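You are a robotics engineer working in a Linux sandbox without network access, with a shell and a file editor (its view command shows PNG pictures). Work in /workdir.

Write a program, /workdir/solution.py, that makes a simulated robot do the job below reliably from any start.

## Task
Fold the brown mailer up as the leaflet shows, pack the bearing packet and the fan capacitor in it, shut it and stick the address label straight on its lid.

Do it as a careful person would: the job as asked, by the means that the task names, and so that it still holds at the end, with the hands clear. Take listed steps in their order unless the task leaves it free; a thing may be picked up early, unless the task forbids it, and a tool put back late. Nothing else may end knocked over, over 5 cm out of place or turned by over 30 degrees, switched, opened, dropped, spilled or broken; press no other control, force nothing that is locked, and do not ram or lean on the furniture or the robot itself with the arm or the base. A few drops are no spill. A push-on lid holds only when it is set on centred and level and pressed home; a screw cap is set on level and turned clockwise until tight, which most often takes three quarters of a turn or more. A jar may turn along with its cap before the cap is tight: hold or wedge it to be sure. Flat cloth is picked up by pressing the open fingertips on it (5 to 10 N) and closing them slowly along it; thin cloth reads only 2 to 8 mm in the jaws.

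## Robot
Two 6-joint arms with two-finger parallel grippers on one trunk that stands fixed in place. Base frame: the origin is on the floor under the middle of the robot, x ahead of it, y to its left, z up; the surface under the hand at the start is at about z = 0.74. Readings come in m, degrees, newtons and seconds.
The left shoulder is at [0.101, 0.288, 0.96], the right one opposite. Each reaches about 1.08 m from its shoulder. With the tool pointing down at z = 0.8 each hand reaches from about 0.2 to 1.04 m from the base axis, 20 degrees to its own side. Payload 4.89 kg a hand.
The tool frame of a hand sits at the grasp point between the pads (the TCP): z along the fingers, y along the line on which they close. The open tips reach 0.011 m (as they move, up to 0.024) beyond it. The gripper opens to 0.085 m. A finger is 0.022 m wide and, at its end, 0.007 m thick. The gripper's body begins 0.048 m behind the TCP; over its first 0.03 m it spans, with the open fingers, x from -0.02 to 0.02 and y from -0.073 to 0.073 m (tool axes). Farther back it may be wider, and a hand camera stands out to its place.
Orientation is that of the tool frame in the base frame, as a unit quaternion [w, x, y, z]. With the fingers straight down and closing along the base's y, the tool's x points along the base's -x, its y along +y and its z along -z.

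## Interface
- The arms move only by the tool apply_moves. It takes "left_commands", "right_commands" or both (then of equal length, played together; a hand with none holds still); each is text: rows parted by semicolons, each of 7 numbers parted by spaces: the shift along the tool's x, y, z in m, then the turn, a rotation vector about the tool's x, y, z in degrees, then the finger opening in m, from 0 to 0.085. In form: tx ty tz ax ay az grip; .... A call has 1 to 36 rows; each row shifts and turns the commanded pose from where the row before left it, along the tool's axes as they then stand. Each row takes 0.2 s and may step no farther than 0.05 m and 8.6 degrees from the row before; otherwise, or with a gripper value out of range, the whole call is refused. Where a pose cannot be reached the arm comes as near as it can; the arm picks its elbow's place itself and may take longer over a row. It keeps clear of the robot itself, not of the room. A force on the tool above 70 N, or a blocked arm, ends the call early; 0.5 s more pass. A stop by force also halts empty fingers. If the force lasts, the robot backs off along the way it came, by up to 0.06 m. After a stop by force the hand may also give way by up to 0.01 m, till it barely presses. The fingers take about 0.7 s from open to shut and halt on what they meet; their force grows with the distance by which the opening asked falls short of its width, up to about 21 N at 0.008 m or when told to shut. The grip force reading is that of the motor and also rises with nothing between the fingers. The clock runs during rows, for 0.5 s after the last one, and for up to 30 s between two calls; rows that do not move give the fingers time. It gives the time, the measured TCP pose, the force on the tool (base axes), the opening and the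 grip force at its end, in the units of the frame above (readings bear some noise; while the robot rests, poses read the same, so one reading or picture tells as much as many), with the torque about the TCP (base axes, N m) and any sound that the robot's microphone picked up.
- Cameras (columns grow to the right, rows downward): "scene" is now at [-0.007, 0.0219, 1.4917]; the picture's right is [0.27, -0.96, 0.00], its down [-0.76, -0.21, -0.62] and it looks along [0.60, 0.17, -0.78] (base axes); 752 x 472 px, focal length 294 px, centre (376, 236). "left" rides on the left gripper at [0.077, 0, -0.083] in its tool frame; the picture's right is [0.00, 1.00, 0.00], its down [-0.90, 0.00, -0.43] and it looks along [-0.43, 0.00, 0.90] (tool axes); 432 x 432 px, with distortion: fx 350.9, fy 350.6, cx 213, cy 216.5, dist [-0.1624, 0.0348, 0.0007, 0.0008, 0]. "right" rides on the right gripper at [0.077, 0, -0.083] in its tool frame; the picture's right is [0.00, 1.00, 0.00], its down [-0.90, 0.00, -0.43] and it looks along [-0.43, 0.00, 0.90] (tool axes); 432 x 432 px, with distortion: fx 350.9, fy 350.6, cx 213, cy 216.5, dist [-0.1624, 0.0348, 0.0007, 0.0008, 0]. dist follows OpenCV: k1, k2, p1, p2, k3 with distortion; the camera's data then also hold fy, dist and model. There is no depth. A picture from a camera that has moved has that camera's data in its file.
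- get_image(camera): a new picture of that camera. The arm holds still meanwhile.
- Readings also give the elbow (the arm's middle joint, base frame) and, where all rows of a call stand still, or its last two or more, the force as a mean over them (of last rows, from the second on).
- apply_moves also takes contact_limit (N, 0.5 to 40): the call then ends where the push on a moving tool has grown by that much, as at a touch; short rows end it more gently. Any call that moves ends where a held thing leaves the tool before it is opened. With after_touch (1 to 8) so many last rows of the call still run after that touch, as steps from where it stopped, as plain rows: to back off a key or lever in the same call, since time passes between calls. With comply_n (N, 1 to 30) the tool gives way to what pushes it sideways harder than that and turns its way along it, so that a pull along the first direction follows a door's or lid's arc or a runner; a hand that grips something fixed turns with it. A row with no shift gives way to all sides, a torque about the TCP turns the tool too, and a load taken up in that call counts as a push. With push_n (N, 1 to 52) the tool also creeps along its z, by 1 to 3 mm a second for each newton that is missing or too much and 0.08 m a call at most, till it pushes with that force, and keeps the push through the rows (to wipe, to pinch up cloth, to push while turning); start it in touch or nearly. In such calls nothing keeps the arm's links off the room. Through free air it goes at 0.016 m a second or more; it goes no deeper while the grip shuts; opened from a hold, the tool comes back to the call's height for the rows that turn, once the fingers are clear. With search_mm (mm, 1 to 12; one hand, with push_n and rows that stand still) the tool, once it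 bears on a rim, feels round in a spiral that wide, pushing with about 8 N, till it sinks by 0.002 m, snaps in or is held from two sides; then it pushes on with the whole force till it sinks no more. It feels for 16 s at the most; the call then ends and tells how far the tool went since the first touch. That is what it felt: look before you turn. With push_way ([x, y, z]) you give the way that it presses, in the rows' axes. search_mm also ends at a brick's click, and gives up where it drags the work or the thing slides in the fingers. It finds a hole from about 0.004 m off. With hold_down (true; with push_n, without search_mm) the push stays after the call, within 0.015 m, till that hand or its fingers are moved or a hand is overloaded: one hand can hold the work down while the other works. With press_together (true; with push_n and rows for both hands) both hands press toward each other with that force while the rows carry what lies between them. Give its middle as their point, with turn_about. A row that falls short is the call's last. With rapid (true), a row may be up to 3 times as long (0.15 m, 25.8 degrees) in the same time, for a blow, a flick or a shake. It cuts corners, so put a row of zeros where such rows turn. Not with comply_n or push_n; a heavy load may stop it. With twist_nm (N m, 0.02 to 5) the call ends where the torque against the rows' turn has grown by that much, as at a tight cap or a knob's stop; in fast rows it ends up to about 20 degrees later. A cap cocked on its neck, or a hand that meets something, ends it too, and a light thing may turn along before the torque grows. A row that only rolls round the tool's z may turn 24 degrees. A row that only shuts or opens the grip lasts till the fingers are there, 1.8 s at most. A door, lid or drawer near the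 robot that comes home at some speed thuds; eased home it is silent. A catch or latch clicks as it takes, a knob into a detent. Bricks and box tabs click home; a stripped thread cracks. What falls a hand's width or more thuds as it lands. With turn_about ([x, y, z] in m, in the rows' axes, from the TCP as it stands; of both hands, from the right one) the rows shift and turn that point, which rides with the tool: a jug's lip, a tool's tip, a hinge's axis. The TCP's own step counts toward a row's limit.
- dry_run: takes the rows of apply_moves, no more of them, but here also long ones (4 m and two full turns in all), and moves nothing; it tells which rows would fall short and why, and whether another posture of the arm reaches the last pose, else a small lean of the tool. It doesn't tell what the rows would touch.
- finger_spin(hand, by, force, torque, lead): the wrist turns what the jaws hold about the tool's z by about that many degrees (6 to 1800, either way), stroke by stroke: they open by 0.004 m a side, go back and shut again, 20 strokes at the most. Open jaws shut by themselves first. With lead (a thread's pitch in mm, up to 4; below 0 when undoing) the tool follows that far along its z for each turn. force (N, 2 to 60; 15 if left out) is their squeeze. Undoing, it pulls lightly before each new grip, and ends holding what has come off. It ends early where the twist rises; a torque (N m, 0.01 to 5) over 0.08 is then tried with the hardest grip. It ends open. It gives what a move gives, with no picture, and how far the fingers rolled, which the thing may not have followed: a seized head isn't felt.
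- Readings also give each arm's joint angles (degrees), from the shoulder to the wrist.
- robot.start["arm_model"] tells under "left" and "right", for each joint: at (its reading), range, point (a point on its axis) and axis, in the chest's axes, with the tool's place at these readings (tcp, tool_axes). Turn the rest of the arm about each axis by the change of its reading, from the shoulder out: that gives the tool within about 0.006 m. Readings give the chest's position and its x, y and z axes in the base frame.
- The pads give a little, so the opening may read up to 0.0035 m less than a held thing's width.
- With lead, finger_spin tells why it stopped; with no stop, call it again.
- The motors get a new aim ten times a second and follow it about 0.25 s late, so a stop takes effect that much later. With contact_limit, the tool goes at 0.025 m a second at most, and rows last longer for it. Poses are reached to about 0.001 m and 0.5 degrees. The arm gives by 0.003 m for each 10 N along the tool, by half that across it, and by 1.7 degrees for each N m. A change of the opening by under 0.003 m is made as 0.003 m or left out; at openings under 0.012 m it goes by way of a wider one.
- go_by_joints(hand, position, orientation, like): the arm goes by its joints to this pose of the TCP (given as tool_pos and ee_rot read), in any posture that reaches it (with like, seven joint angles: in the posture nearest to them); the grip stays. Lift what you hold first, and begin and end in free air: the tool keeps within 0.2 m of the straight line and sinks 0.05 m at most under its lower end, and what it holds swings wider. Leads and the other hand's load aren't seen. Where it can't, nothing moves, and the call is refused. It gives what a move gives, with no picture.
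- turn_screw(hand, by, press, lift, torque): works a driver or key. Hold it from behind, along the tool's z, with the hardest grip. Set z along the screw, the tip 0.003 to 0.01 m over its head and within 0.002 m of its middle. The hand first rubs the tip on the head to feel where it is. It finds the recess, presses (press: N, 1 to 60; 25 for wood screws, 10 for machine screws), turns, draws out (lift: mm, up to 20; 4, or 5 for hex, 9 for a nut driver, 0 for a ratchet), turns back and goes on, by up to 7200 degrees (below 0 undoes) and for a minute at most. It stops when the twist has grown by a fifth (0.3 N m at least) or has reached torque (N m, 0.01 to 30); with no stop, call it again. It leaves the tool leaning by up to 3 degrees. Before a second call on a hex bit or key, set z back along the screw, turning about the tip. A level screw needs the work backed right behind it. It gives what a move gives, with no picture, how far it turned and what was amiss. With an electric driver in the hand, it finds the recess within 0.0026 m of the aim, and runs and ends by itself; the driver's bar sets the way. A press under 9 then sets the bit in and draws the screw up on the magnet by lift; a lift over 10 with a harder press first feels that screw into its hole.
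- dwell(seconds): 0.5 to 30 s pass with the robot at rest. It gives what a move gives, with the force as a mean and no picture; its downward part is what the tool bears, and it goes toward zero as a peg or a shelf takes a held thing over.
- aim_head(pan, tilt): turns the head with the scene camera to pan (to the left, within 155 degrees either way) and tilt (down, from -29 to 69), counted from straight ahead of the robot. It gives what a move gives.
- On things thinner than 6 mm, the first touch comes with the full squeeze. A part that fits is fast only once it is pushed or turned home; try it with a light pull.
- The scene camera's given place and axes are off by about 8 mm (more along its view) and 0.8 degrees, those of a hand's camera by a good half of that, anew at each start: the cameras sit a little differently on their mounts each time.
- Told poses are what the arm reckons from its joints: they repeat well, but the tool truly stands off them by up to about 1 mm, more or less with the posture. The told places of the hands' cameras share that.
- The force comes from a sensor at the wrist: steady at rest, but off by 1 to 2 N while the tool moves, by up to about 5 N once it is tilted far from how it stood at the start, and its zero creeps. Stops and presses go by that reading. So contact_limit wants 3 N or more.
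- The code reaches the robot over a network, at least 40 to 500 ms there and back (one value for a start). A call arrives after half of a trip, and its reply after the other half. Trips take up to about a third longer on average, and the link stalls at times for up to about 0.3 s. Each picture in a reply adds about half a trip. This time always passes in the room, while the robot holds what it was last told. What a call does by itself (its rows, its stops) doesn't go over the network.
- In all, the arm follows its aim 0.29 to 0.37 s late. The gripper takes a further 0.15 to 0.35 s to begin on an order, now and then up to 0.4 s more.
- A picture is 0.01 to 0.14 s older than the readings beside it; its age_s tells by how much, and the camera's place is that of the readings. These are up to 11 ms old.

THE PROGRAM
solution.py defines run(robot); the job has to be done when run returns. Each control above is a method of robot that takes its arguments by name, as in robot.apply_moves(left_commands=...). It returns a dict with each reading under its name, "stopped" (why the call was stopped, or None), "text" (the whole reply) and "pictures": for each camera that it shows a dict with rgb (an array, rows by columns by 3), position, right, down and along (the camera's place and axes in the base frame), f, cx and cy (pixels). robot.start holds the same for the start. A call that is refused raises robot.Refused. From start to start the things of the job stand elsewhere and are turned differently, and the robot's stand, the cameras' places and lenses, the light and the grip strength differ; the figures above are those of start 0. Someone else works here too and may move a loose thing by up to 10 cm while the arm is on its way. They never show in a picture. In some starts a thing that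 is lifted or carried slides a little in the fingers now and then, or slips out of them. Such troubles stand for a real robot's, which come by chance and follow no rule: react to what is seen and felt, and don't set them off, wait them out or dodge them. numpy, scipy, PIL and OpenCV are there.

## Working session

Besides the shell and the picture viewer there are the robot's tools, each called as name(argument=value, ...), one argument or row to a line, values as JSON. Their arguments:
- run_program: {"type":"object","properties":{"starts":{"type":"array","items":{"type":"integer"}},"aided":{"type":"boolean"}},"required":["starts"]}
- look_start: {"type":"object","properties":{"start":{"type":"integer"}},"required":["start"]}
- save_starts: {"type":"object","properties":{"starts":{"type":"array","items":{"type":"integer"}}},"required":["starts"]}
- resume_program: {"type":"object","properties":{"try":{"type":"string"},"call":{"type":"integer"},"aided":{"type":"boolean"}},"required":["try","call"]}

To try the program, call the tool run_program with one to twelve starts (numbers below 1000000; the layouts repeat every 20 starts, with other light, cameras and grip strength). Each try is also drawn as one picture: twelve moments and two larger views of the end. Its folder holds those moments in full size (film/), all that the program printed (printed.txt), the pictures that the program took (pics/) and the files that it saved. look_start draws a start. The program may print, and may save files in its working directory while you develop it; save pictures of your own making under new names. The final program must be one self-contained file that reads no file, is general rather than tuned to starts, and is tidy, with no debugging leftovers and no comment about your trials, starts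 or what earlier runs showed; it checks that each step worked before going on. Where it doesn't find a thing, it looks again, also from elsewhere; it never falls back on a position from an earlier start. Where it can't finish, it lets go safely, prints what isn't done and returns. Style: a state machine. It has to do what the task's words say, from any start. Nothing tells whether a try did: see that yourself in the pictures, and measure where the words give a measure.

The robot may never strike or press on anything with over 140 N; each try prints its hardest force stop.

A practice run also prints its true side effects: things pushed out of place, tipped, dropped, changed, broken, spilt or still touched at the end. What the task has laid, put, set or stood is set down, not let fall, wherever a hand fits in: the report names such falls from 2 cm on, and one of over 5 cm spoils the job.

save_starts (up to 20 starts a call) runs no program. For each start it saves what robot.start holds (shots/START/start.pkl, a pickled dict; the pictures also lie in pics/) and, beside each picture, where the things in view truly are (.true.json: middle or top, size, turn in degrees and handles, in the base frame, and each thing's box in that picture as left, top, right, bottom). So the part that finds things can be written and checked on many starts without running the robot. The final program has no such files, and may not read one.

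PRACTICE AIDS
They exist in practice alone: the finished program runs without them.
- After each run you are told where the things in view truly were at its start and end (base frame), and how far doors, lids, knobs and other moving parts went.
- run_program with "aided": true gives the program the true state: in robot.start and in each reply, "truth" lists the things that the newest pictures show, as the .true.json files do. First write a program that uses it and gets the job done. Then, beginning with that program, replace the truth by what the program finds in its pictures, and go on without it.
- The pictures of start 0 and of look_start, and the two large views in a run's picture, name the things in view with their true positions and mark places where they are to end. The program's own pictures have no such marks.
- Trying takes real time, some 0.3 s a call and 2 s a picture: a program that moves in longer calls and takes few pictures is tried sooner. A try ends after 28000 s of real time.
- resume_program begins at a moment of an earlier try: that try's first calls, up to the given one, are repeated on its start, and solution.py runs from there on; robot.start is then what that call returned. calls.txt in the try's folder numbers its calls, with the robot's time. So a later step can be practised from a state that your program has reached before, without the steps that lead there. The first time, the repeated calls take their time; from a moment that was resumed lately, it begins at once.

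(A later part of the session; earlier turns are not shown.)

run_program(
  starts=[141,143,144,147,148,151,156,157,158,159],
)

```text
start 141: the program ran to its end; ended at 1052 s after 458 calls; force stops 0; side effects: none; picture: runs/109_start141/film.png
truly, at the start (base frame, m): brown mailer middle [0.728, 0.023, 0.741], turned 26.0 degrees; bearing packet middle [0.544, 0.485, 0.749], turned 132.0 degrees; brown mailer inside top [0.727, 0.027, 0.743], turned 26.0 degrees; fan capacitor middle [0.737, 0.407, 0.749], turned -172.0 degrees; address label middle [0.585, -0.279, 0.81], turned -124.0 degrees; brown mailer tuck flap middle [0.608, 0.267, 0.741], turned to -0.0 degrees (shut 90.0, open 0.0); brown mailer left inner wall middle [0.55, -0.065, 0.741], turned to 0.0 degrees (shut 90.0, open 0.0); brown mailer left lid wing middle [0.547, 0.141, 0.741], turned to 0.0 degrees (shut 90.0, open 0.0); brown mailer lid middle [0.647, 0.189, 0.741], turned to -0.0 degrees (shut 90.0, open 0.0); brown mailer left wall top middle [0.581, -0.05, 0.741], turned to 0.0 degrees (shut 90.0, open 0.0); brown mailer left front ear middle [0.659, -0.113, 0.741], turned to -0.0 degrees (shut 90.0, open 0.0); brown mailer left outer wall middle [0.612, -0.034, 0.741], turned to 0.0 degrees (shut 90.0, open 0.0); label feeder middle [0.63, -0.31, 0.792], turned -124.0 degrees; brown mailer right lid wing middle [0.745, 0.239, 0.741], turned to 0.0 degrees (shut 90.0, open 0.0); brown mailer left back ear middle [0.578, 0.051, 0.741], turned to 0.0 degrees (shut 90.0, open 0.0); brown mailer back wall middle [0.687, 0.107, 0.741], turned to -0.0 degrees (shut 90.0, open 0.0)
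truly, at the end (base frame, m): address label middle [0.549, 0.062, 0.804], turned -90.0 degrees; label feeder middle [0.63, -0.31, 0.792], turned -124.0 degrees; brown mailer left wall top middle [0.551, 0.181, 0.805], turned to 83.0 degrees (shut 90.0, open 0.0); brown mailer left outer wall middle [0.551, 0.185, 0.773], turned to 89.6 degrees (shut 90.0, open 0.0); brown mailer left inner wall middle [0.551, 0.178, 0.774], turned to 96.3 degrees (shut 90.0, open 0.0); brown mailer left lid wing middle [0.552, 0.174, 0.779], turned to 89.0 degrees (shut 90.0, open 0.0)
truly, parts that move: brown mailer tuck flap turns from 90 (shut) to 0 (open) degrees: -0 at the start, -0 to 107.3 on the way, 88.2 at the end; brown mailer left inner wall turns from 90 (shut) to 0 (open) degrees: 0 at the start, 0 to 100.7 on the way, 96.3 at the end; brown mailer left lid wing turns from 90 (shut) to 0 (open) degrees: 0 at the start, 0 to 93.2 on the way, 89 at the end; brown mailer lid turns from 90 (shut) to 0 (open) degrees: -0 at the start, -0 to 91.3 on the way, 91.3 at the end; brown mailer left wall top turns from 90 (shut) to 0 (open) degrees: 0 at the start, 0 to 95 on the way, 83 at the end; brown mailer left front ear turns from 90 (shut) to 0 (open) degrees: -0 at the start, -27.9 to 145 on the way, 89.5 at the end; brown mailer left outer wall turns from 90 (shut) to 0 (open) degrees: 0 at the start, 0 to 90.4 on the way, 89.6 at the end; brown mailer right lid wing turns from 90 (shut) to 0 (open) degrees: 0 at the start, 0 to 95.9 on the way, 89 at the end
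pack: the bearing packet is not where it was

start 143: the program ran to its end; ended at 963 s after 468 calls; force stops 0; side effects: none; picture: runs/109_start143/film.png
truly, at the start (base frame, m): brown mailer middle [0.717, 0.12, 0.741], turned -171.0 degrees; bearing packet middle [0.726, 0.363, 0.749], turned 16.0 degrees; brown mailer inside top [0.718, 0.116, 0.743], turned -171.0 degrees; fan capacitor middle [0.606, 0.441, 0.749], turned -56.0 degrees; address label middle [0.562, -0.246, 0.81], turned -69.0 degrees; label feeder middle [0.613, -0.227, 0.792], turned -69.0 degrees; brown mailer right lid wing middle [0.638, -0.081, 0.741], turned to 0.0 degrees (shut 90.0, open 0.0); brown mailer tuck flap middle [0.761, -0.149, 0.741], turned to -0.0 degrees (shut 90.0, open 0.0); brown mailer lid middle [0.747, -0.062, 0.741], turned to -0.0 degrees (shut 90.0, open 0.0); brown mailer right back ear middle [0.611, 0.009, 0.741], turned to 0.0 degrees (shut 90.0, open 0.0); brown mailer back wall middle [0.732, 0.028, 0.741], turned to -0.0 degrees (shut 90.0, open 0.0); brown mailer front wall middle [0.702, 0.211, 0.741], turned to 0.0 degrees (shut 90.0, open 0.0); brown mailer left lid wing middle [0.856, -0.045, 0.741], turned to 0.0 degrees (shut 90.0, open 0.0); brown mailer left front ear middle [0.823, 0.23, 0.741], turned to -0.0 degrees (shut 90.0, open 0.0); brown mailer right front ear middle [0.582, 0.19, 0.741], turned to -0.0 degrees (shut 90.0, open 0.0); brown mailer right outer wall middle [0.589, 0.098, 0.741], turned to 0.0 degrees (shut 90.0, open 0.0)
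truly, at the end (base frame, m): address label middle [0.549, 0.069, 0.804], turned -90.0 degrees; brown mailer left wall top middle [0.55, 0.187, 0.805], turned to 81.1 degrees (shut 90.0, open 0.0); label feeder middle [0.613, -0.227, 0.792], turned -69.0 degrees; brown mailer left outer wall middle [0.55, 0.191, 0.773], turned to 89.6 degrees (shut 90.0, open 0.0); brown mailer left inner wall middle [0.55, 0.184, 0.775], turned to 98.2 degrees (shut 90.0, open 0.0); brown mailer left lid wing middle [0.55, 0.18, 0.779], turned to 89.0 degrees (shut 90.0, open 0.0)
truly, parts that move: brown mailer right lid wing turns from 90 (shut) to 0 (open) degrees: 0 at the start, 0 to 96.8 on the way, 89 at the end; brown mailer tuck flap turns from 90 (shut) to 0 (open) degrees: -0 at the start, -0 to 106.3 on the way, 88.2 at the end; brown mailer lid turns from 90 (shut) to 0 (open) degrees: -0 at the start, -0.5 to 91.4 on the way, 91.4 at the end; brown mailer right back ear turns from 90 (shut) to 0 (open) degrees: 0 at the start, -29.2 to 141.8 on the way, 89.6 at the end; brown mailer back wall turns from 90 (shut) to 0 (open) degrees: -0 at the start, -0.5 to 148.5 on the way, 90.8 at the end; brown mailer front wall turns from 90 (shut) to 0 (open) degrees: 0 at the start, -0.8 to 147.4 on the way, 89.4 at the end; brown mailer left lid wing turns from 90 (shut) to 0 (open) degrees: 0 at the start, 0 to 93.5 on the way, 89 at the end; brown mailer left front ear turns from 90 (shut) to 0 (open) degrees: -0 at the start, -29.4 to 144.1 on the way, 89.5 at the end
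pack: the bearing packet is not in the fingers

start 144: the program ran to its end; ended at 1042 s after 418 calls; force stops 0; side effects: none; picture: runs/109_start144/film.png
truly, at the start (base frame, m): brown mailer middle [0.741, 0.093, 0.741], turned -165.0 degrees; bearing packet middle [0.665, 0.408, 0.749], turned -1.0 degrees; brown mailer inside top [0.742, 0.089, 0.743], turned -165.0 degrees; fan capacitor middle [0.781, 0.328, 0.749], turned 121.0 degrees; address label middle [0.806, -0.261, 0.81], turned -127.0 degrees; brown mailer right lid wing middle [0.683, -0.115, 0.741], turned to 0.0 degrees (shut 90.0, open 0.0); brown mailer tuck flap middle [0.812, -0.17, 0.741], turned to -0.0 degrees (shut 90.0, open 0.0); brown mailer right back ear middle [0.647, -0.028, 0.741], turned to 0.0 degrees (shut 90.0, open 0.0); label feeder middle [0.85, -0.294, 0.792], turned -127.0 degrees; brown mailer lid middle [0.789, -0.085, 0.741], turned to -0.0 degrees (shut 90.0, open 0.0); brown mailer front wall middle [0.716, 0.182, 0.741], turned to 0.0 degrees (shut 90.0, open 0.0); brown mailer left front ear middle [0.834, 0.214, 0.741], turned to -0.0 degrees (shut 90.0, open 0.0); brown mailer back wall middle [0.765, 0.003, 0.741], turned to -0.0 degrees (shut 90.0, open 0.0); brown mailer right front ear middle [0.598, 0.149, 0.741], turned to -0.0 degrees (shut 90.0, open 0.0); brown mailer right wall top middle [0.581, 0.05, 0.741], turned to 0.0 degrees (shut 90.0, open 0.0); brown mailer right outer wall middle [0.615, 0.059, 0.741], turned to -0.0 degrees (shut 90.0, open 0.0)
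truly, at the end (base frame, m): address label middle [0.64, 0.068, 0.804], turned -89.0 degrees; brown mailer left wall top middle [0.64, 0.187, 0.805], turned to 82.1 degrees (shut 90.0, open 0.0)
truly, parts that move: brown mailer right lid wing turns from 90 (shut) to 0 (open) degrees: 0 at the start, 0 to 94.8 on the way, 89 at the end; brown mailer tuck flap turns from 90 (shut) to 0 (open) degrees: -0 at the start, -0 to 109.5 on the way, 88.2 at the end; brown mailer right back ear turns from 90 (shut) to 0 (open) degrees: 0 at the start, -30.3 to 145.1 on the way, 89.5 at the end; brown mailer lid turns from 90 (shut) to 0 (open) degrees: -0 at the start, -0 to 91.4 on the way, 91.4 at the end; brown mailer front wall turns from 90 (shut) to 0 (open) degrees: 0 at the start, -1.5 to 147.8 on the way, 89.4 at the end; brown mailer left front ear turns from 90 (shut) to 0 (open) degrees: -0 at the start, -31.5 to 145.3 on the way, 89.5 at the end; brown mailer back wall turns from 90 (shut) to 0 (open) degrees: -0 at the start, -0.5 to 148.7 on the way, 90.8 at the end; brown mailer right front ear turns from 90 (shut) to 0 (open) degrees: -0 at the start, -31.5 to 142.5 on the way, 89.5 at the end
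pack: the fan capacitor is not where it was

start 147: the program ran to its end; ended at 1452 s after 495 calls; force stops 0; side effects: none; picture: runs/109_start147/film.png
truly, at the start (base frame, m): brown mailer middle [0.665, -0.043, 0.741], turned -73.0 degrees; bearing packet middle [0.923, 0.271, 0.749], turned -76.0 degrees; brown mailer inside top [0.669, -0.042, 0.743], turned -73.0 degrees; fan capacitor middle [0.816, 0.325, 0.749], turned 50.0 degrees; address label middle [0.926, -0.406, 0.81], turned -61.0 degrees; brown mailer right front ear middle [0.612, -0.186, 0.741], turned to -0.0 degrees (shut 90.0, open 0.0); brown mailer front wall middle [0.576, -0.069, 0.741], turned to 0.0 degrees (shut 90.0, open 0.0); brown mailer right outer wall middle [0.702, -0.168, 0.741], turned to 0.0 degrees (shut 90.0, open 0.0); brown mailer left inner wall middle [0.609, 0.148, 0.741], turned to 0.0 degrees (shut 90.0, open 0.0); brown mailer right wall top middle [0.712, -0.201, 0.741], turned to 0.0 degrees (shut 90.0, open 0.0); brown mailer left wall top middle [0.618, 0.115, 0.741], turned to 0.0 degrees (shut 90.0, open 0.0); brown mailer right inner wall middle [0.722, -0.234, 0.741], turned to 0.0 degrees (shut 90.0, open 0.0); brown mailer left front ear middle [0.543, 0.048, 0.741], turned to -0.0 degrees (shut 90.0, open 0.0); brown mailer left outer wall middle [0.628, 0.082, 0.741], turned to 0.0 degrees (shut 90.0, open 0.0); brown mailer right back ear middle [0.788, -0.134, 0.741], turned to 0.0 degrees (shut 90.0, open 0.0); brown mailer left back ear middle [0.718, 0.1, 0.741], turned to 0.0 degrees (shut 90.0, open 0.0)
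truly, at the end (base frame, m): brown mailer middle [0.566, 0.055, 0.741], turned -90.0 degrees; bearing packet middle [0.671, 0.467, 0.749], turned -90.0 degrees; brown mailer inside top [0.57, 0.055, 0.743], turned -90.0 degrees; fan capacitor middle [0.742, 0.361, 0.749], turned 90.0 degrees; address label middle [0.926, -0.406, 0.81], turned -61.0 degrees; brown mailer left wall top middle [0.566, 0.193, 0.794], turned to 29.4 degrees (shut 90.0, open 0.0); brown mailer left lid wing middle [0.63, 0.162, 0.866], turned to 28.4 degrees (shut 90.0, open 0.0); brown mailer left inner wall middle [0.566, 0.166, 0.812], turned to 71.2 degrees (shut 90.0, open 0.0)
truly, parts that move: brown mailer right front ear turns from 90 (shut) to 0 (open) degrees: -0 at the start, -28.3 to 141.1 on the way, 80 at the end; brown mailer front wall turns from 90 (shut) to 0 (open) degrees: 0 at the start, -0.9 to 147.1 on the way, 87.6 at the end; brown mailer right outer wall turns from 90 (shut) to 0 (open) degrees: 0 at the start, -0.2 to 0.5 on the way, 0.1 at the end; brown mailer left inner wall turns from 90 (shut) to 0 (open) degrees: 0 at the start, 0 to 124.3 on the way, 71.2 at the end; brown mailer right wall top turns from 90 (shut) to 0 (open) degrees: 0 at the start, 0 to 2 on the way, -0 at the end; brown mailer left wall top turns from 90 (shut) to 0 (open) degrees: 0 at the start, 0 to 56.3 on the way, 29.4 at the end; brown mailer right inner wall turns from 90 (shut) to 0 (open) degrees: 0 at the start, -0.2 to 0 on the way, -0.1 at the end; brown mailer left front ear turns from 90 (shut) to 0 (open) degrees: -0 at the start, -28.3 to 144.9 on the way, 85.1 at the end
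fold_side_wall: the side wall jams
fold_side_wall: the side wall jams
fold_side_wall: the side wall jams
fold_side_wall: the side wall jams
fold_side_wall: the side wall jams
Gave up at 'fold_side_wall'. Not done: folding, packing the bearing packet, packing the fan capacitor, shutting, labelling.

start 148: the program ran to its end; ended at 940 s after 462 calls; force stops 0; side effects: none; picture: runs/109_start148/film.png
truly, at the start (base frame, m): brown mailer middle [0.635, 0.062, 0.741], turned -103.0 degrees; bearing packet middle [0.93, 0.15, 0.749], turned -27.0 degrees; brown mailer inside top [0.638, 0.062, 0.743], turned -103.0 degrees; fan capacitor middle [0.868, 0.31, 0.749], turned -43.0 degrees; address label middle [0.825, -0.233, 0.81], turned -87.0 degrees; brown mailer left front ear middle [0.572, 0.202, 0.741], turned to -0.0 degrees (shut 90.0, open 0.0); brown mailer left inner wall middle [0.679, 0.257, 0.741], turned to 0.0 degrees (shut 90.0, open 0.0); brown mailer left wall top middle [0.671, 0.223, 0.741], turned to 0.0 degrees (shut 90.0, open 0.0); brown mailer left outer wall middle [0.664, 0.189, 0.741], turned to 0.0 degrees (shut 90.0, open 0.0); brown mailer right inner wall middle [0.59, -0.132, 0.741], turned to 0.0 degrees (shut 90.0, open 0.0); brown mailer right wall top middle [0.598, -0.098, 0.741], turned to 0.0 degrees (shut 90.0, open 0.0); brown mailer right outer wall middle [0.606, -0.064, 0.741], turned to 0.0 degrees (shut 90.0, open 0.0); brown mailer front wall middle [0.544, 0.083, 0.741], turned to 0.0 degrees (shut 90.0, open 0.0); brown mailer right back ear middle [0.697, -0.077, 0.741], turned to 0.0 degrees (shut 90.0, open 0.0); brown mailer right front ear middle [0.518, -0.036, 0.741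], turned to -0.0 degrees (shut 90.0, open 0.0); brown mailer left back ear middle [0.751, 0.161, 0.741], turned to 0.0 degrees (shut 90.0, open 0.0)
truly, at the end (base frame, m): address label middle [0.59, 0.065, 0.804], turned -91.0 degrees; brown mailer left wall top middle [0.592, 0.182, 0.805], turned to 82.4 degrees (shut 90.0, open 0.0); brown mailer left outer wall middle [0.592, 0.186, 0.773], turned to 89.6 degrees (shut 90.0, open 0.0); brown mailer left inner wall middle [0.592, 0.178, 0.774], turned to 96.9 degrees (shut 90.0, open 0.0); brown mailer left lid wing middle [0.592, 0.174, 0.779], turned to 89.0 degrees (shut 90.0, open 0.0)
truly, parts that move: brown mailer left front ear turns from 90 (shut) to 0 (open) degrees: -0 at the start, -31.4 to 142.9 on the way, 89.5 at the end; brown mailer left inner wall turns from 90 (shut) to 0 (open) degrees: 0 at the start, 0 to 99.1 on the way, 96.9 at the end; brown mailer left wall top turns from 90 (shut) to 0 (open) degrees: 0 at the start, 0 to 94.8 on the way, 82.4 at the end; brown mailer left outer wall turns from 90 (shut) to 0 (open) degrees: 0 at the start, 0 to 90.4 on the way, 89.6 at the end; brown mailer right inner wall turns from 90 (shut) to 0 (open) degrees: 0 at the start, 0 to 99 on the way, 96.4 at the end; brown mailer right wall top turns from 90 (shut) to 0 (open) degrees: 0 at the start, 0 to 99 on the way, 82.9 at the end; brown mailer right outer wall turns from 90 (shut) to 0 (open) degrees: 0 at the start, -0.2 to 90.3 on the way, 89.6 at the end; brown mailer front wall turns from 90 (shut) to 0 (open) degrees: 0 at the start, -0.9 to 147.8 on the way, 89.4 at the end
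bring_to_edge: the fan capacitor is not in the fingers
bring_to_edge: the fan capacitor is not in the fingers
pack: the fan capacitor is not in the fingers

start 151: the program ran to its end; ended at 3527 s after 1554 calls; force stops 0; side effects: none; picture: runs/109_start151/film.png
truly, at the start (base frame, m): brown mailer middle [0.603, 0.013, 0.741], turned -73.0 degrees; bearing packet middle [0.604, 0.372, 0.749], turned -109.0 degrees; brown mailer inside top [0.606, 0.014, 0.743], turned -73.0 degrees; fan capacitor middle [0.642, 0.256, 0.749], turned -84.0 degrees; address label middle [0.807, -0.191, 0.81], turned -68.0 degrees; brown mailer right front ear middle [0.55, -0.13, 0.741], turned to -0.0 degrees (shut 90.0, open 0.0); brown mailer right outer wall middle [0.64, -0.112, 0.741], turned to 0.0 degrees (shut 90.0, open 0.0); brown mailer front wall middle [0.514, -0.013, 0.741], turned to 0.0 degrees (shut 90.0, open 0.0); brown mailer right wall top middle [0.65, -0.145, 0.741], turned to 0.0 degrees (shut 90.0, open 0.0); brown mailer right inner wall middle [0.659, -0.178, 0.741], turned to 0.0 degrees (shut 90.0, open 0.0); brown mailer right back ear middle [0.725, -0.078, 0.741], turned to 0.0 degrees (shut 90.0, open 0.0); brown mailer back wall middle [0.692, 0.04, 0.741], turned to -0.0 degrees (shut 90.0, open 0.0); brown mailer left inner wall middle [0.546, 0.204, 0.741], turned to 0.0 degrees (shut 90.0, open 0.0); brown mailer left front ear middle [0.48, 0.104, 0.741], turned to -0.0 degrees (shut 90.0, open 0.0); brown mailer left back ear middle [0.656, 0.156, 0.741], turned to 0.0 degrees (shut 90.0, open 0.0); brown mailer left wall top middle [0.556, 0.171, 0.741], turned to 0.0 degrees (shut 90.0, open 0.0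)
truly, at the end (base frame, m): brown mailer middle [0.47, -0.047, 0.741], turned -90.0 degrees; bearing packet middle [0.604, 0.372, 0.749], turned -109.0 degrees; brown mailer inside top [0.474, -0.047, 0.743], turned -90.0 degrees; fan capacitor middle [0.642, 0.256, 0.749], turned -84.0 degrees; address label middle [0.807, -0.191, 0.81], turned -68.0 degrees; brown mailer right inner wall middle [0.47, -0.246, 0.742], turned to -0.0 degrees (shut 90.0, open 0.0); brown mailer right lid wing middle [0.537, -0.157, 0.865], turned to -0.0 degrees (shut 90.0, open 0.0); brown mailer right wall top middle [0.47, -0.211, 0.742], turned to -0.0 degrees (shut 90.0, open 0.0)
truly, parts that move: brown mailer right front ear turns from 90 (shut) to 0 (open) degrees: -0 at the start, -41.2 to 143.4 on the way, 80.7 at the end; brown mailer right outer wall turns from 90 (shut) to 0 (open) degrees: 0 at the start, -0.2 to 0.4 on the way, 0 at the end; brown mailer front wall turns from 90 (shut) to 0 (open) degrees: 0 at the start, -0.5 to 150.1 on the way, 87.5 at the end; brown mailer right wall top turns from 90 (shut) to 0 (open) degrees: 0 at the start, 0 to 1.9 on the way, -0 at the end; brown mailer right inner wall turns from 90 (shut) to 0 (open) degrees: 0 at the start, -0.1 to 0 on the way, -0 at the end; brown mailer right back ear turns from 90 (shut) to 0 (open) degrees: 0 at the start, -29.5 to 141.8 on the way, 79.7 at the end; brown mailer back wall turns from 90 (shut) to 0 (open) degrees: -0 at the start, -0.5 to 148.6 on the way, 87.3 at the end; brown mailer left inner wall turns from 90 (shut) to 0 (open) degrees: 0 at the start, 0 to 109.4 on the way, 50 at the end
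fold_side_wall: the side wall jams
fold_side_wall: the side wall jams
Gave up at 'fold_side_wall'. Not done: folding, packing the bearing packet, packing the fan capacitor, shutting, labelling.

start 156: the program ran to its end; ended at 904 s after 429 calls; force stops 0; side effects: none; picture: runs/109_start156/film.png
truly, at the start (base frame, m): brown mailer middle [0.718, -0.102, 0.741], turned -97.0 degrees; bearing packet middle [0.605, 0.19, 0.749], turned -152.0 degrees; brown mailer inside top [0.722, -0.102, 0.743], turned -97.0 degrees; fan capacitor middle [0.733, 0.326, 0.749], turned 32.0 degrees; address label middle [0.766, -0.416, 0.81], turned -67.0 degrees; brown mailer right front ear middle [0.613, -0.213, 0.741], turned to -0.0 degrees (shut 90.0, open 0.0); brown mailer left front ear middle [0.641, 0.031, 0.741], turned to -0.0 degrees (shut 90.0, open 0.0); brown mailer right outer wall middle [0.703, -0.231, 0.741], turned to 0.0 degrees (shut 90.0, open 0.0); brown mailer right wall top middle [0.699, -0.265, 0.741], turned to 0.0 degrees (shut 90.0, open 0.0); brown mailer right inner wall middle [0.695, -0.299, 0.741], turned to 0.0 degrees (shut 90.0, open 0.0); brown mailer left inner wall middle [0.741, 0.096, 0.741], turned to 0.0 degrees (shut 90.0, open 0.0); brown mailer left wall top middle [0.737, 0.062, 0.741], turned to 0.0 degrees (shut 90.0, open 0.0); brown mailer front wall middle [0.626, -0.091, 0.741], turned to 0.0 degrees (shut 90.0, open 0.0); brown mailer left outer wall middle [0.733, 0.028, 0.741], turned to 0.0 degrees (shut 90.0, open 0.0); brown mailer right back ear middle [0.795, -0.234, 0.741], turned to 0.0 degrees (shut 90.0, open 0.0); label feeder middle [0.816, -0.395, 0.792], turned -67.0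 degrees
truly, at the end (base frame, m): address label middle [0.637, 0.065, 0.804], turned -89.0 degrees; brown mailer left wall top middle [0.638, 0.183, 0.805], turned to 82.8 degrees (shut 90.0, open 0.0)
truly, parts that move: brown mailer right front ear turns from 90 (shut) to 0 (open) degrees: -0 at the start, -34.6 to 144.4 on the way, 89.5 at the end; brown mailer left front ear turns from 90 (shut) to 0 (open) degrees: -0 at the start, -34.6 to 146 on the way, 89.5 at the end; brown mailer right outer wall turns from 90 (shut) to 0 (open) degrees: 0 at the start, -0.2 to 90.4 on the way, 89.6 at the end; brown mailer right wall top turns from 90 (shut) to 0 (open) degrees: 0 at the start, 0 to 99.5 on the way, 83.2 at the end; brown mailer right inner wall turns from 90 (shut) to 0 (open) degrees: 0 at the start, 0 to 98.6 on the way, 96.1 at the end; brown mailer left inner wall turns from 90 (shut) to 0 (open) degrees: 0 at the start, 0 to 100.6 on the way, 96.6 at the end; brown mailer left wall top turns from 90 (shut) to 0 (open) degrees: 0 at the start, 0 to 97.9 on the way, 82.8 at the end; brown mailer front wall turns from 90 (shut) to 0 (open) degrees: 0 at the start, -0.6 to 148.5 on the way, 89.4 at the end
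bring_to_edge: the bearing packet is not in the fingers

start 157: the program ran to its end; ended at 985 s after 418 calls; force stops 0; side effects: none; picture: runs/109_start157/film.png
truly, at the start (base frame, m): brown mailer middle [0.611, 0.143, 0.741], turned -161.0 degrees; bearing packet middle [0.751, 0.313, 0.749], turned -2.0 degrees; brown mailer inside top [0.612, 0.139, 0.743], turned -161.0 degrees; fan capacitor middle [0.623, 0.372, 0.749], turned 75.0 degrees; address label middle [0.72, -0.216, 0.81], turned -121.0 degrees; brown mailer right lid wing middle [0.568, -0.069, 0.741], turned to 0.0 degrees (shut 90.0, open 0.0); brown mailer right back ear middle [0.526, 0.016, 0.741], turned to 0.0 degrees (shut 90.0, open 0.0); brown mailer lid middle [0.672, -0.031, 0.741], turned to -0.0 degrees (shut 90.0, open 0.0); brown mailer tuck flap middle [0.701, -0.114, 0.741], turned to -0.0 degrees (shut 90.0, open 0.0); brown mailer front wall middle [0.58, 0.23, 0.741], turned to 0.0 degrees (shut 90.0, open 0.0); brown mailer back wall middle [0.642, 0.055, 0.741], turned to -0.0 degrees (shut 90.0, open 0.0); brown mailer right front ear middle [0.465, 0.189, 0.741], turned to -0.0 degrees (shut 90.0, open 0.0); brown mailer left front ear middle [0.695, 0.27, 0.741], turned to -0.0 degrees (shut 90.0, open 0.0); brown mailer right outer wall middle [0.488, 0.1, 0.741], turned to 0.0 degrees (shut 90.0, open 0.0); brown mailer right wall top middle [0.455, 0.088, 0.741], turned to 0.0 degrees (shut 90.0, open 0.0); brown mailer right inner wall middle [0.423, 0.077, 0.741], turned to 0.0 degrees (shut 90.0, open 0.0)
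truly, at the end (base frame, m): address label middle [0.548, 0.067, 0.804], turned -91.0 degrees; brown mailer left wall top middle [0.551, 0.185, 0.805], turned to 82.1 degrees (shut 90.0, open 0.0); brown mailer left outer wall middle [0.551, 0.189, 0.773], turned to 89.6 degrees (shut 90.0, open 0.0); brown mailer left inner wall middle [0.551, 0.182, 0.774], turned to 97.2 degrees (shut 90.0, open 0.0); brown mailer left lid wing middle [0.551, 0.178, 0.779], turned to 89.0 degrees (shut 90.0, open 0.0)
truly, parts that move: brown mailer right lid wing turns from 90 (shut) to 0 (open) degrees: 0 at the start, 0 to 95.5 on the way, 89 at the end; brown mailer right back ear turns from 90 (shut) to 0 (open) degrees: 0 at the start, -29.8 to 142.4 on the way, 89.5 at the end; brown mailer lid turns from 90 (shut) to 0 (open) degrees: -0 at the start, -0 to 91.4 on the way, 91.4 at the end; brown mailer tuck flap turns from 90 (shut) to 0 (open) degrees: -0 at the start, -0 to 108.3 on the way, 88.2 at the end; brown mailer front wall turns from 90 (shut) to 0 (open) degrees: 0 at the start, -0.5 to 147.1 on the way, 89.4 at the end; brown mailer back wall turns from 90 (shut) to 0 (open) degrees: -0 at the start, -0.5 to 148.6 on the way, 90.9 at the end; brown mailer right front ear turns from 90 (shut) to 0 (open) degrees: -0 at the start, -28.2 to 144.7 on the way, 89.5 at the end; brown mailer left front ear turns from 90 (shut) to 0 (open) degrees: -0 at the start, -28.2 to 142.9 on the way, 89.5 at the end
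bring_to_edge: the bearing packet is not in the fingers

start 158: the program ran to its end; ended at 794 s after 388 calls; force stops 0; side effects: none; picture: runs/109_start158/film.png
truly, at the start (base frame, m): brown mailer middle [0.614, 0.072, 0.741], turned -123.0 degrees; bearing packet middle [0.538, 0.375, 0.749], turned 17.0 degrees; brown mailer inside top [0.617, 0.069, 0.743], turned -123.0 degrees; fan capacitor middle [0.644, 0.333, 0.749], turned -66.0 degrees; address label middle [0.789, -0.25, 0.81], turned -100.0 degrees; brown mailer right inner wall middle [0.505, -0.096, 0.741], turned to 0.0 degrees (shut 90.0, open 0.0); brown mailer right wall top middle [0.524, -0.067, 0.741], turned to 0.0 degrees (shut 90.0, open 0.0); brown mailer right outer wall middle [0.543, -0.038, 0.741], turned to 0.0 degrees (shut 90.0, open 0.0); brown mailer right back ear middle [0.624, -0.081, 0.741], turned to 0.0 degrees (shut 90.0, open 0.0); brown mailer right front ear middle [0.47, 0.019, 0.741], turned to -0.0 degrees (shut 90.0, open 0.0); brown mailer right lid wing middle [0.709, -0.122, 0.741], turned to 0.0 degrees (shut 90.0, open 0.0); brown mailer left inner wall middle [0.722, 0.239, 0.741], turned to 0.0 degrees (shut 90.0, open 0.0); brown mailer left front ear middle [0.603, 0.224, 0.741], turned to -0.0 degrees (shut 90.0, open 0.0); brown mailer left wall top middle [0.703, 0.21, 0.741], turned to 0.0 degrees (shut 90.0, open 0.0); brown mailer back wall middle [0.692, 0.021, 0.741], turned to -0.0 degrees (shut 90.0, open 0.0); brown mailer left outer wall middle [0.684, 0.181, 0.741], turned to 0.0 degrees (shut 90.0, open 0.0)
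truly, at the end (base frame, m): address label middle [0.553, 0.063, 0.804], turned -91.0 degrees; brown mailer left wall top middle [0.554, 0.181, 0.805], turned to 82.1 degrees (shut 90.0, open 0.0); brown mailer left outer wall middle [0.554, 0.184, 0.773], turned to 89.6 degrees (shut 90.0, open 0.0); brown mailer left inner wall middle [0.554, 0.177, 0.774], turned to 97.2 degrees (shut 90.0, open 0.0); brown mailer left lid wing middle [0.555, 0.173, 0.779], turned to 89.0 degrees (shut 90.0, open 0.0)
truly, parts that move: brown mailer right inner wall turns from 90 (shut) to 0 (open) degrees: 0 at the start, 0 to 100.7 on the way, 97.2 at the end; brown mailer right wall top turns from 90 (shut) to 0 (open) degrees: 0 at the start, 0 to 98.4 on the way, 82.1 at the end; brown mailer right outer wall turns from 90 (shut) to 0 (open) degrees: 0 at the start, -0.2 to 90 on the way, 89.6 at the end; brown mailer right back ear turns from 90 (shut) to 0 (open) degrees: 0 at the start, -28.6 to 141.7 on the way, 89.5 at the end; brown mailer right front ear turns from 90 (shut) to 0 (open) degrees: -0 at the start, -33.2 to 143.8 on the way, 89.5 at the end; brown mailer right lid wing turns from 90 (shut) to 0 (open) degrees: 0 at the start, 0 to 96.2 on the way, 89 at the end; brown mailer left inner wall turns from 90 (shut) to 0 (open) degrees: 0 at the start, 0 to 101 on the way, 97.2 at the end; brown mailer left front ear turns from 90 (shut) to 0 (open) degrees: -0 at the start, -33.2 to 145.1 on the way, 89.5 at the end

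start 159: the program ran to its end; ended at 834 s after 395 calls; force stops 0; side effects: none; picture: runs/109_start159/film.png
truly, at the start (base frame, m): brown mailer middle [0.581, 0.209, 0.741], turned -78.0 degrees; bearing packet middle [0.721, 0.434, 0.749], turned 15.0 degrees; brown mailer inside top [0.585, 0.21, 0.743], turned -78.0 degrees; fan capacitor middle [0.624, 0.497, 0.749], turned 103.0 degrees; address label middle [0.598, -0.189, 0.81], turned -113.0 degrees; brown mailer right inner wall middle [0.622, 0.014, 0.741], turned to 0.0 degrees (shut 90.0, open 0.0); brown mailer right wall top middle [0.615, 0.048, 0.741], turned to 0.0 degrees (shut 90.0, open 0.0); brown mailer right front ear middle [0.517, 0.07, 0.741], turned to -0.0 degrees (shut 90.0, open 0.0); brown mailer right outer wall middle [0.608, 0.082, 0.741], turned to 0.0 degrees (shut 90.0, open 0.0); brown mailer left inner wall middle [0.54, 0.404, 0.741], turned to 0.0 degrees (shut 90.0, open 0.0); brown mailer left wall top middle [0.547, 0.37, 0.741], turned to 0.0 degrees (shut 90.0, open 0.0); brown mailer right back ear middle [0.696, 0.108, 0.741], turned to 0.0 degrees (shut 90.0, open 0.0); brown mailer left front ear middle [0.466, 0.31, 0.741], turned to -0.0 degrees (shut 90.0, open 0.0); brown mailer left outer wall middle [0.554, 0.336, 0.741], turned to 0.0 degrees (shut 90.0, open 0.0); brown mailer front wall middle [0.49, 0.19, 0.741], turned to 0.0 degrees (shut 90.0, open 0.0); label feeder middle [0.648, -0.211, 0.792], turned -113.0 degrees
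truly, at the end (base frame, m): address label middle [0.551, 0.065, 0.804], turned -91.0 degrees; brown mailer left wall top middle [0.551, 0.184, 0.805], turned to 82.3 degrees (shut 90.0, open 0.0); brown mailer left outer wall middle [0.551, 0.187, 0.773], turned to 89.6 degrees (shut 90.0, open 0.0); brown mailer left inner wall middle [0.551, 0.18, 0.774], turned to 97.0 degrees (shut 90.0, open 0.0); brown mailer left lid wing middle [0.551, 0.176, 0.779], turned to 89.0 degrees (shut 90.0, open 0.0); label feeder middle [0.648, -0.211, 0.792], turned -113.0 degrees
truly, parts that move: brown mailer right inner wall turns from 90 (shut) to 0 (open) degrees: 0 at the start, 0 to 99.8 on the way, 96.4 at the end; brown mailer right wall top turns from 90 (shut) to 0 (open) degrees: 0 at the start, 0 to 98.9 on the way, 82.9 at the end; brown mailer right front ear turns from 90 (shut) to 0 (open) degrees: -0 at the start, -27.9 to 143.8 on the way, 89.5 at the end; brown mailer right outer wall turns from 90 (shut) to 0 (open) degrees: 0 at the start, -0.2 to 90.3 on the way, 89.6 at the end; brown mailer left inner wall turns from 90 (shut) to 0 (open) degrees: 0 at the start, 0 to 101.5 on the way, 97 at the end; brown mailer left wall top turns from 90 (shut) to 0 (open) degrees: 0 at the start, 0 to 95 on the way, 82.3 at the end; brown mailer right back ear turns from 90 (shut) to 0 (open) degrees: 0 at the start, -34.7 to 145.3 on the way, 89.6 at the end; brown mailer left front ear turns from 90 (shut) to 0 (open) degrees: -0 at the start, -27.9 to 144.3 on the way, 89.5 at the end
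```

```bash
cd /workdir; ls runs | tail -30; sed -n 480,600p dev/src/e_job.py
```

```text
101_start127
101_start128
101_start131
102_start122
102_start125
103_start125
104_start125
105_start125
106_start125
107_start122
108_start132
108_start133
108_start134
108_start135
108_start140
108_start142
108_start145
108_start146
108_start149
108_start150
109_start141
109_start143
109_start144
109_start147
109_start148
109_start151
109_start156
109_start157
109_start158
109_start159

        def on_ear(angle, gap=0.0, height=None):
            height = height or np.interp(angle, (0, 90, 145), (27 - slant / 4, 28, 13))
            normal = outward * sin(angle) - inward * cos(angle)
            place = vec(end * HALF_DEPTH, side * EAR_HINGE, CARD / 2) + height * upward
            place += 40 * (outward * cos(angle) + inward * sin(angle))
            return tip(frame, place + normal * (CARD / 2 + gap + tip_radius(hand(angle), normal)), hand(angle))

        # Close to the robot the arm has room at a front ear only if the hand slants less.
        for slant in (20, 8, -4, -14):
            places = [(115, 215, 110), (112, 190, 25)] if end > 0 else [(-105, 130, 110)]
            approach = [tip(frame, vec(u, side * v, z), hand(0)) for u, v, z in places] + [on_ear(-22, 9)]
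            if end > 0 or arms.can_follow(side, approach + [on_ear(angle) for angle in range(0, 151, 15)]):
                break
        arms.travel({side: approach})
        arms.travel({side: [on_ear(angle) for angle in range(-20, 91, 10)]})
        arms.move({side: [on_ear(angle) for angle in (100, 110, 120, 130, 140, 145)]})
        arms.wait(4)
        arms.move({side: [on_ear(angle, height=13) for angle in range(145, 79, -10)] + [on_ear(70, 5, 13)]})
        arms.travel({side: [Pose(arms.point(side) + frame.axes @ (0, side * 70, 100))]})

    def fold_side_wall(self):
        """Raises a side flap, rolls it over the ears and presses its tabs into the bottom."""
        arms, frame = self.arms, self.frame
        side = self.open_side
        lifting = lean_out(side, 0, 35)
        reaching = lifting @ rotation(10 * ACROSS)
        spot_u, spot_v, holding = (6, 40, (-8, 12, -90)) if self.locked else (2, 30, (-10, 12, -40))
        holding = lean_out(-side, *holding)
        clear = -np.clip(self.flap_depth + 28, 52, 58)

        def under_flap(angle):
            outward, normal = vec(0, side * cos(angle), sin(angle)), vec(0, side * sin(angle), -cos(angle))
            hinge = vec(np.interp(angle, (15, 85), (clear, 0)), side * HALF_WIDTH, CARD / 2)
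            if angle <= 55:
                at = (0, -side * 2 * PAD, -np.interp(angle, (0, 55), (26, 22)))
                return tip(frame, hinge + 132 * outward + CARD / 2 * normal, reaching if angle < 50 else lifting, at=at)
            gap = np.interp(angle, (55, 90), (13, 7))
            return tip(frame, hinge + 110 * outward + (CARD / 2 + gap) * normal, lifting)

        def rolling(angle, grip=60.0):
            """The inner finger on the inner wall, which stands at this angle from flat."""
            axes = lean_out(side, 0, np.interp(angle, (90, 180, 220), (35, 15, 0)))
            top = np.clip((angle - 90) / 2, 0, 90)
            normal = vec(0, side * sin(angle), -cos(angle))
            place = vec(0, side * HALF_WIDTH, WALL_TOP) + RIM * vec(0, -side * sin(top), cos(top))
            place += 45 * vec(0, side * cos(angle), sin(angle))
            place += normal * (CARD / 2 + PAD / 2 * abs(normal @ axes[:, 1]))
            return tip(frame, place, axes, grip, at=(0, -side * (grip + PAD) / 2, 0))

        def astride(grip, z, tilt=0, rows=4):
            """The outer finger's pad on the outer wall."""
            return tip(frame, vec(0, side * 100.2, z), lean_out(side, 0, tilt), grip, (0, side * grip / 2, 0), rows)

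        self.go_over({side: tip(frame, vec(clear, side * 250, 140), reaching),
                      -side: tip(frame, vec(-15, -side * 70, 170), holding)})
        self.hold(-side, spot_u, -side * spot_v, holding, start=130)
        arms.travel({side: [tip(frame, vec(clear - 4, side * 252, 15), reaching)]})
        self.descend({side: tip(frame, vec(clear - 4, side * 252, -20), reaching)})
        arms.travel({side: [under_flap(0)]}, step=20)
        arms.move({side: [under_flap(angle) for angle in range(5, 86, 5)]}, step=20)
        arms.move({side: [rolling(80, grip) for grip in (12, 24, 36, 48, 60, 60, 60)]})
        arms.move({side: [rolling(angle) for angle in range(85, 181, 5)]})
        arms.move({side: [astride(60, 50, 14, 2), astride(55, 48, 12)]})
        free = arms.force(side)[2]
        for way in (((50, 43, 8), (44, 38, 4)), ((36, 33), (28, 30)), ((24, 29), (24, 22), (27, 16))):
            arms.move({side: [astride(*pose) for pose in way]})
            if abs(arms.force(side)[2] - free) > 30:
                raise Trouble("the side wall jams")
        for squeeze in (7, 4, 0):
            if not self.has_clicked(side):
                way = (20, 16), (14, 17), (10, 18), (squeeze, 19), (12, 18), (22, 18)
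                arms.move({side: [astride(*pose) for pose in way]})
        arms.move({side: [Pose(grip=30.0, rows=4)]})
        arms.rise([side], 75)
        if not self.has_clicked(side):
            arms.travel({side: [tip(frame, vec(0, side * 92, BOX_TOP + 12), lean(), rows=6)]})
            arms.touch(side, tip(frame, vec(0, side * 92, BOX_TOP - 10), lean()), 12)
            self.has_clicked(side)
        arms.rise(SIDES, 130)
        return self.check_fold({("outer", side): 90, ("top", side): 83, ("inner", side): 97})

    def square_up(self):
        """Takes the half folded mailer by its front wall and sets it straight at the table's edge again."""
        arms, side, wall = self.arms, -self.nearest_hand(self.mailer), self.angle("front")
        if wall < 60:
            raise Trouble("the half folded mailer has left its place at the edge")

        def on_wall(state, out, grip, rows=1):
            place = vec(-HALF_DEPTH - out * cos(wall), 0, CARD / 2 + out * sin(wall))
            return tip(Frame.of(state), place, lean_out(side, wall - 90, 0, -90), grip, rows=rows)

        self.stand_aside([-side])
        self.go_over({side: on_wall(self.mailer, 90, 30)}, slack=6)
        self.descend({side: on_wall(self.mailer, 38, 30)})
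        arms.move({side: [on_wall(self.mailer, 38, 0, 6)]})
        if not 1.5 < arms.width(side) < 5:
            raise Trouble("the front wall is not in the fingers")
        start = self.table.place_of(self.mailer)
        way = [self.table.state(*place) for place in np.linspace(start, (self.flap_limit - 7, start[1], 0), 12)]
        arms.move({side: [on_wall(state, 38, 0) for state in way] + [Pose(rows=3), Pose(grip=30.0, rows=4)]}, step=4)
        self.mailer.update(way[-1])
        arms.rise([side], 60)
        return "inspect"

    def has_clicked(self, side):
        """Tells whether both tabs of a side wall have been heard to click home."""
        if side not in self.locked and self.arms.heard.count("click") >= 2:
            self.locked.add(side)
            self.arms.heard = ""
        return side in self.locked

    # ------------------------------------------------------------ states: packing

    def move_box(self):
        """Moves the open box: first back from the edge, and once packed to its station."""
        if len(self.packed) < len(GOODS):
            self.carry_box(SIDES, self.table.state(BOX_DEPTH, self.table.place_of(self.mailer)[1]))
        else:
            self.carry_box(SIDES, plan_station(self.site, self.label, self.nearest_hand(self.label)))
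            self.stationed = True
```

```bash
cd /workdir; ls runs/109_start147 runs/109_start151; cat runs/109_start147/printed.txt | head -50
```

```text
runs/109_start147:
calls.txt
film
film.png
pics
printed.txt
solution.py

runs/109_start151:
calls.txt
film
film.png
pics
printed.txt
solution.py
fold_side_wall: the side wall jams
fold_side_wall: the side wall jams
fold_side_wall: the side wall jams
fold_side_wall: the side wall jams
fold_side_wall: the side wall jams
Gave up at 'fold_side_wall'. Not done: folding, packing the bearing packet, packing the fan capacitor, shutting, labelling.
```

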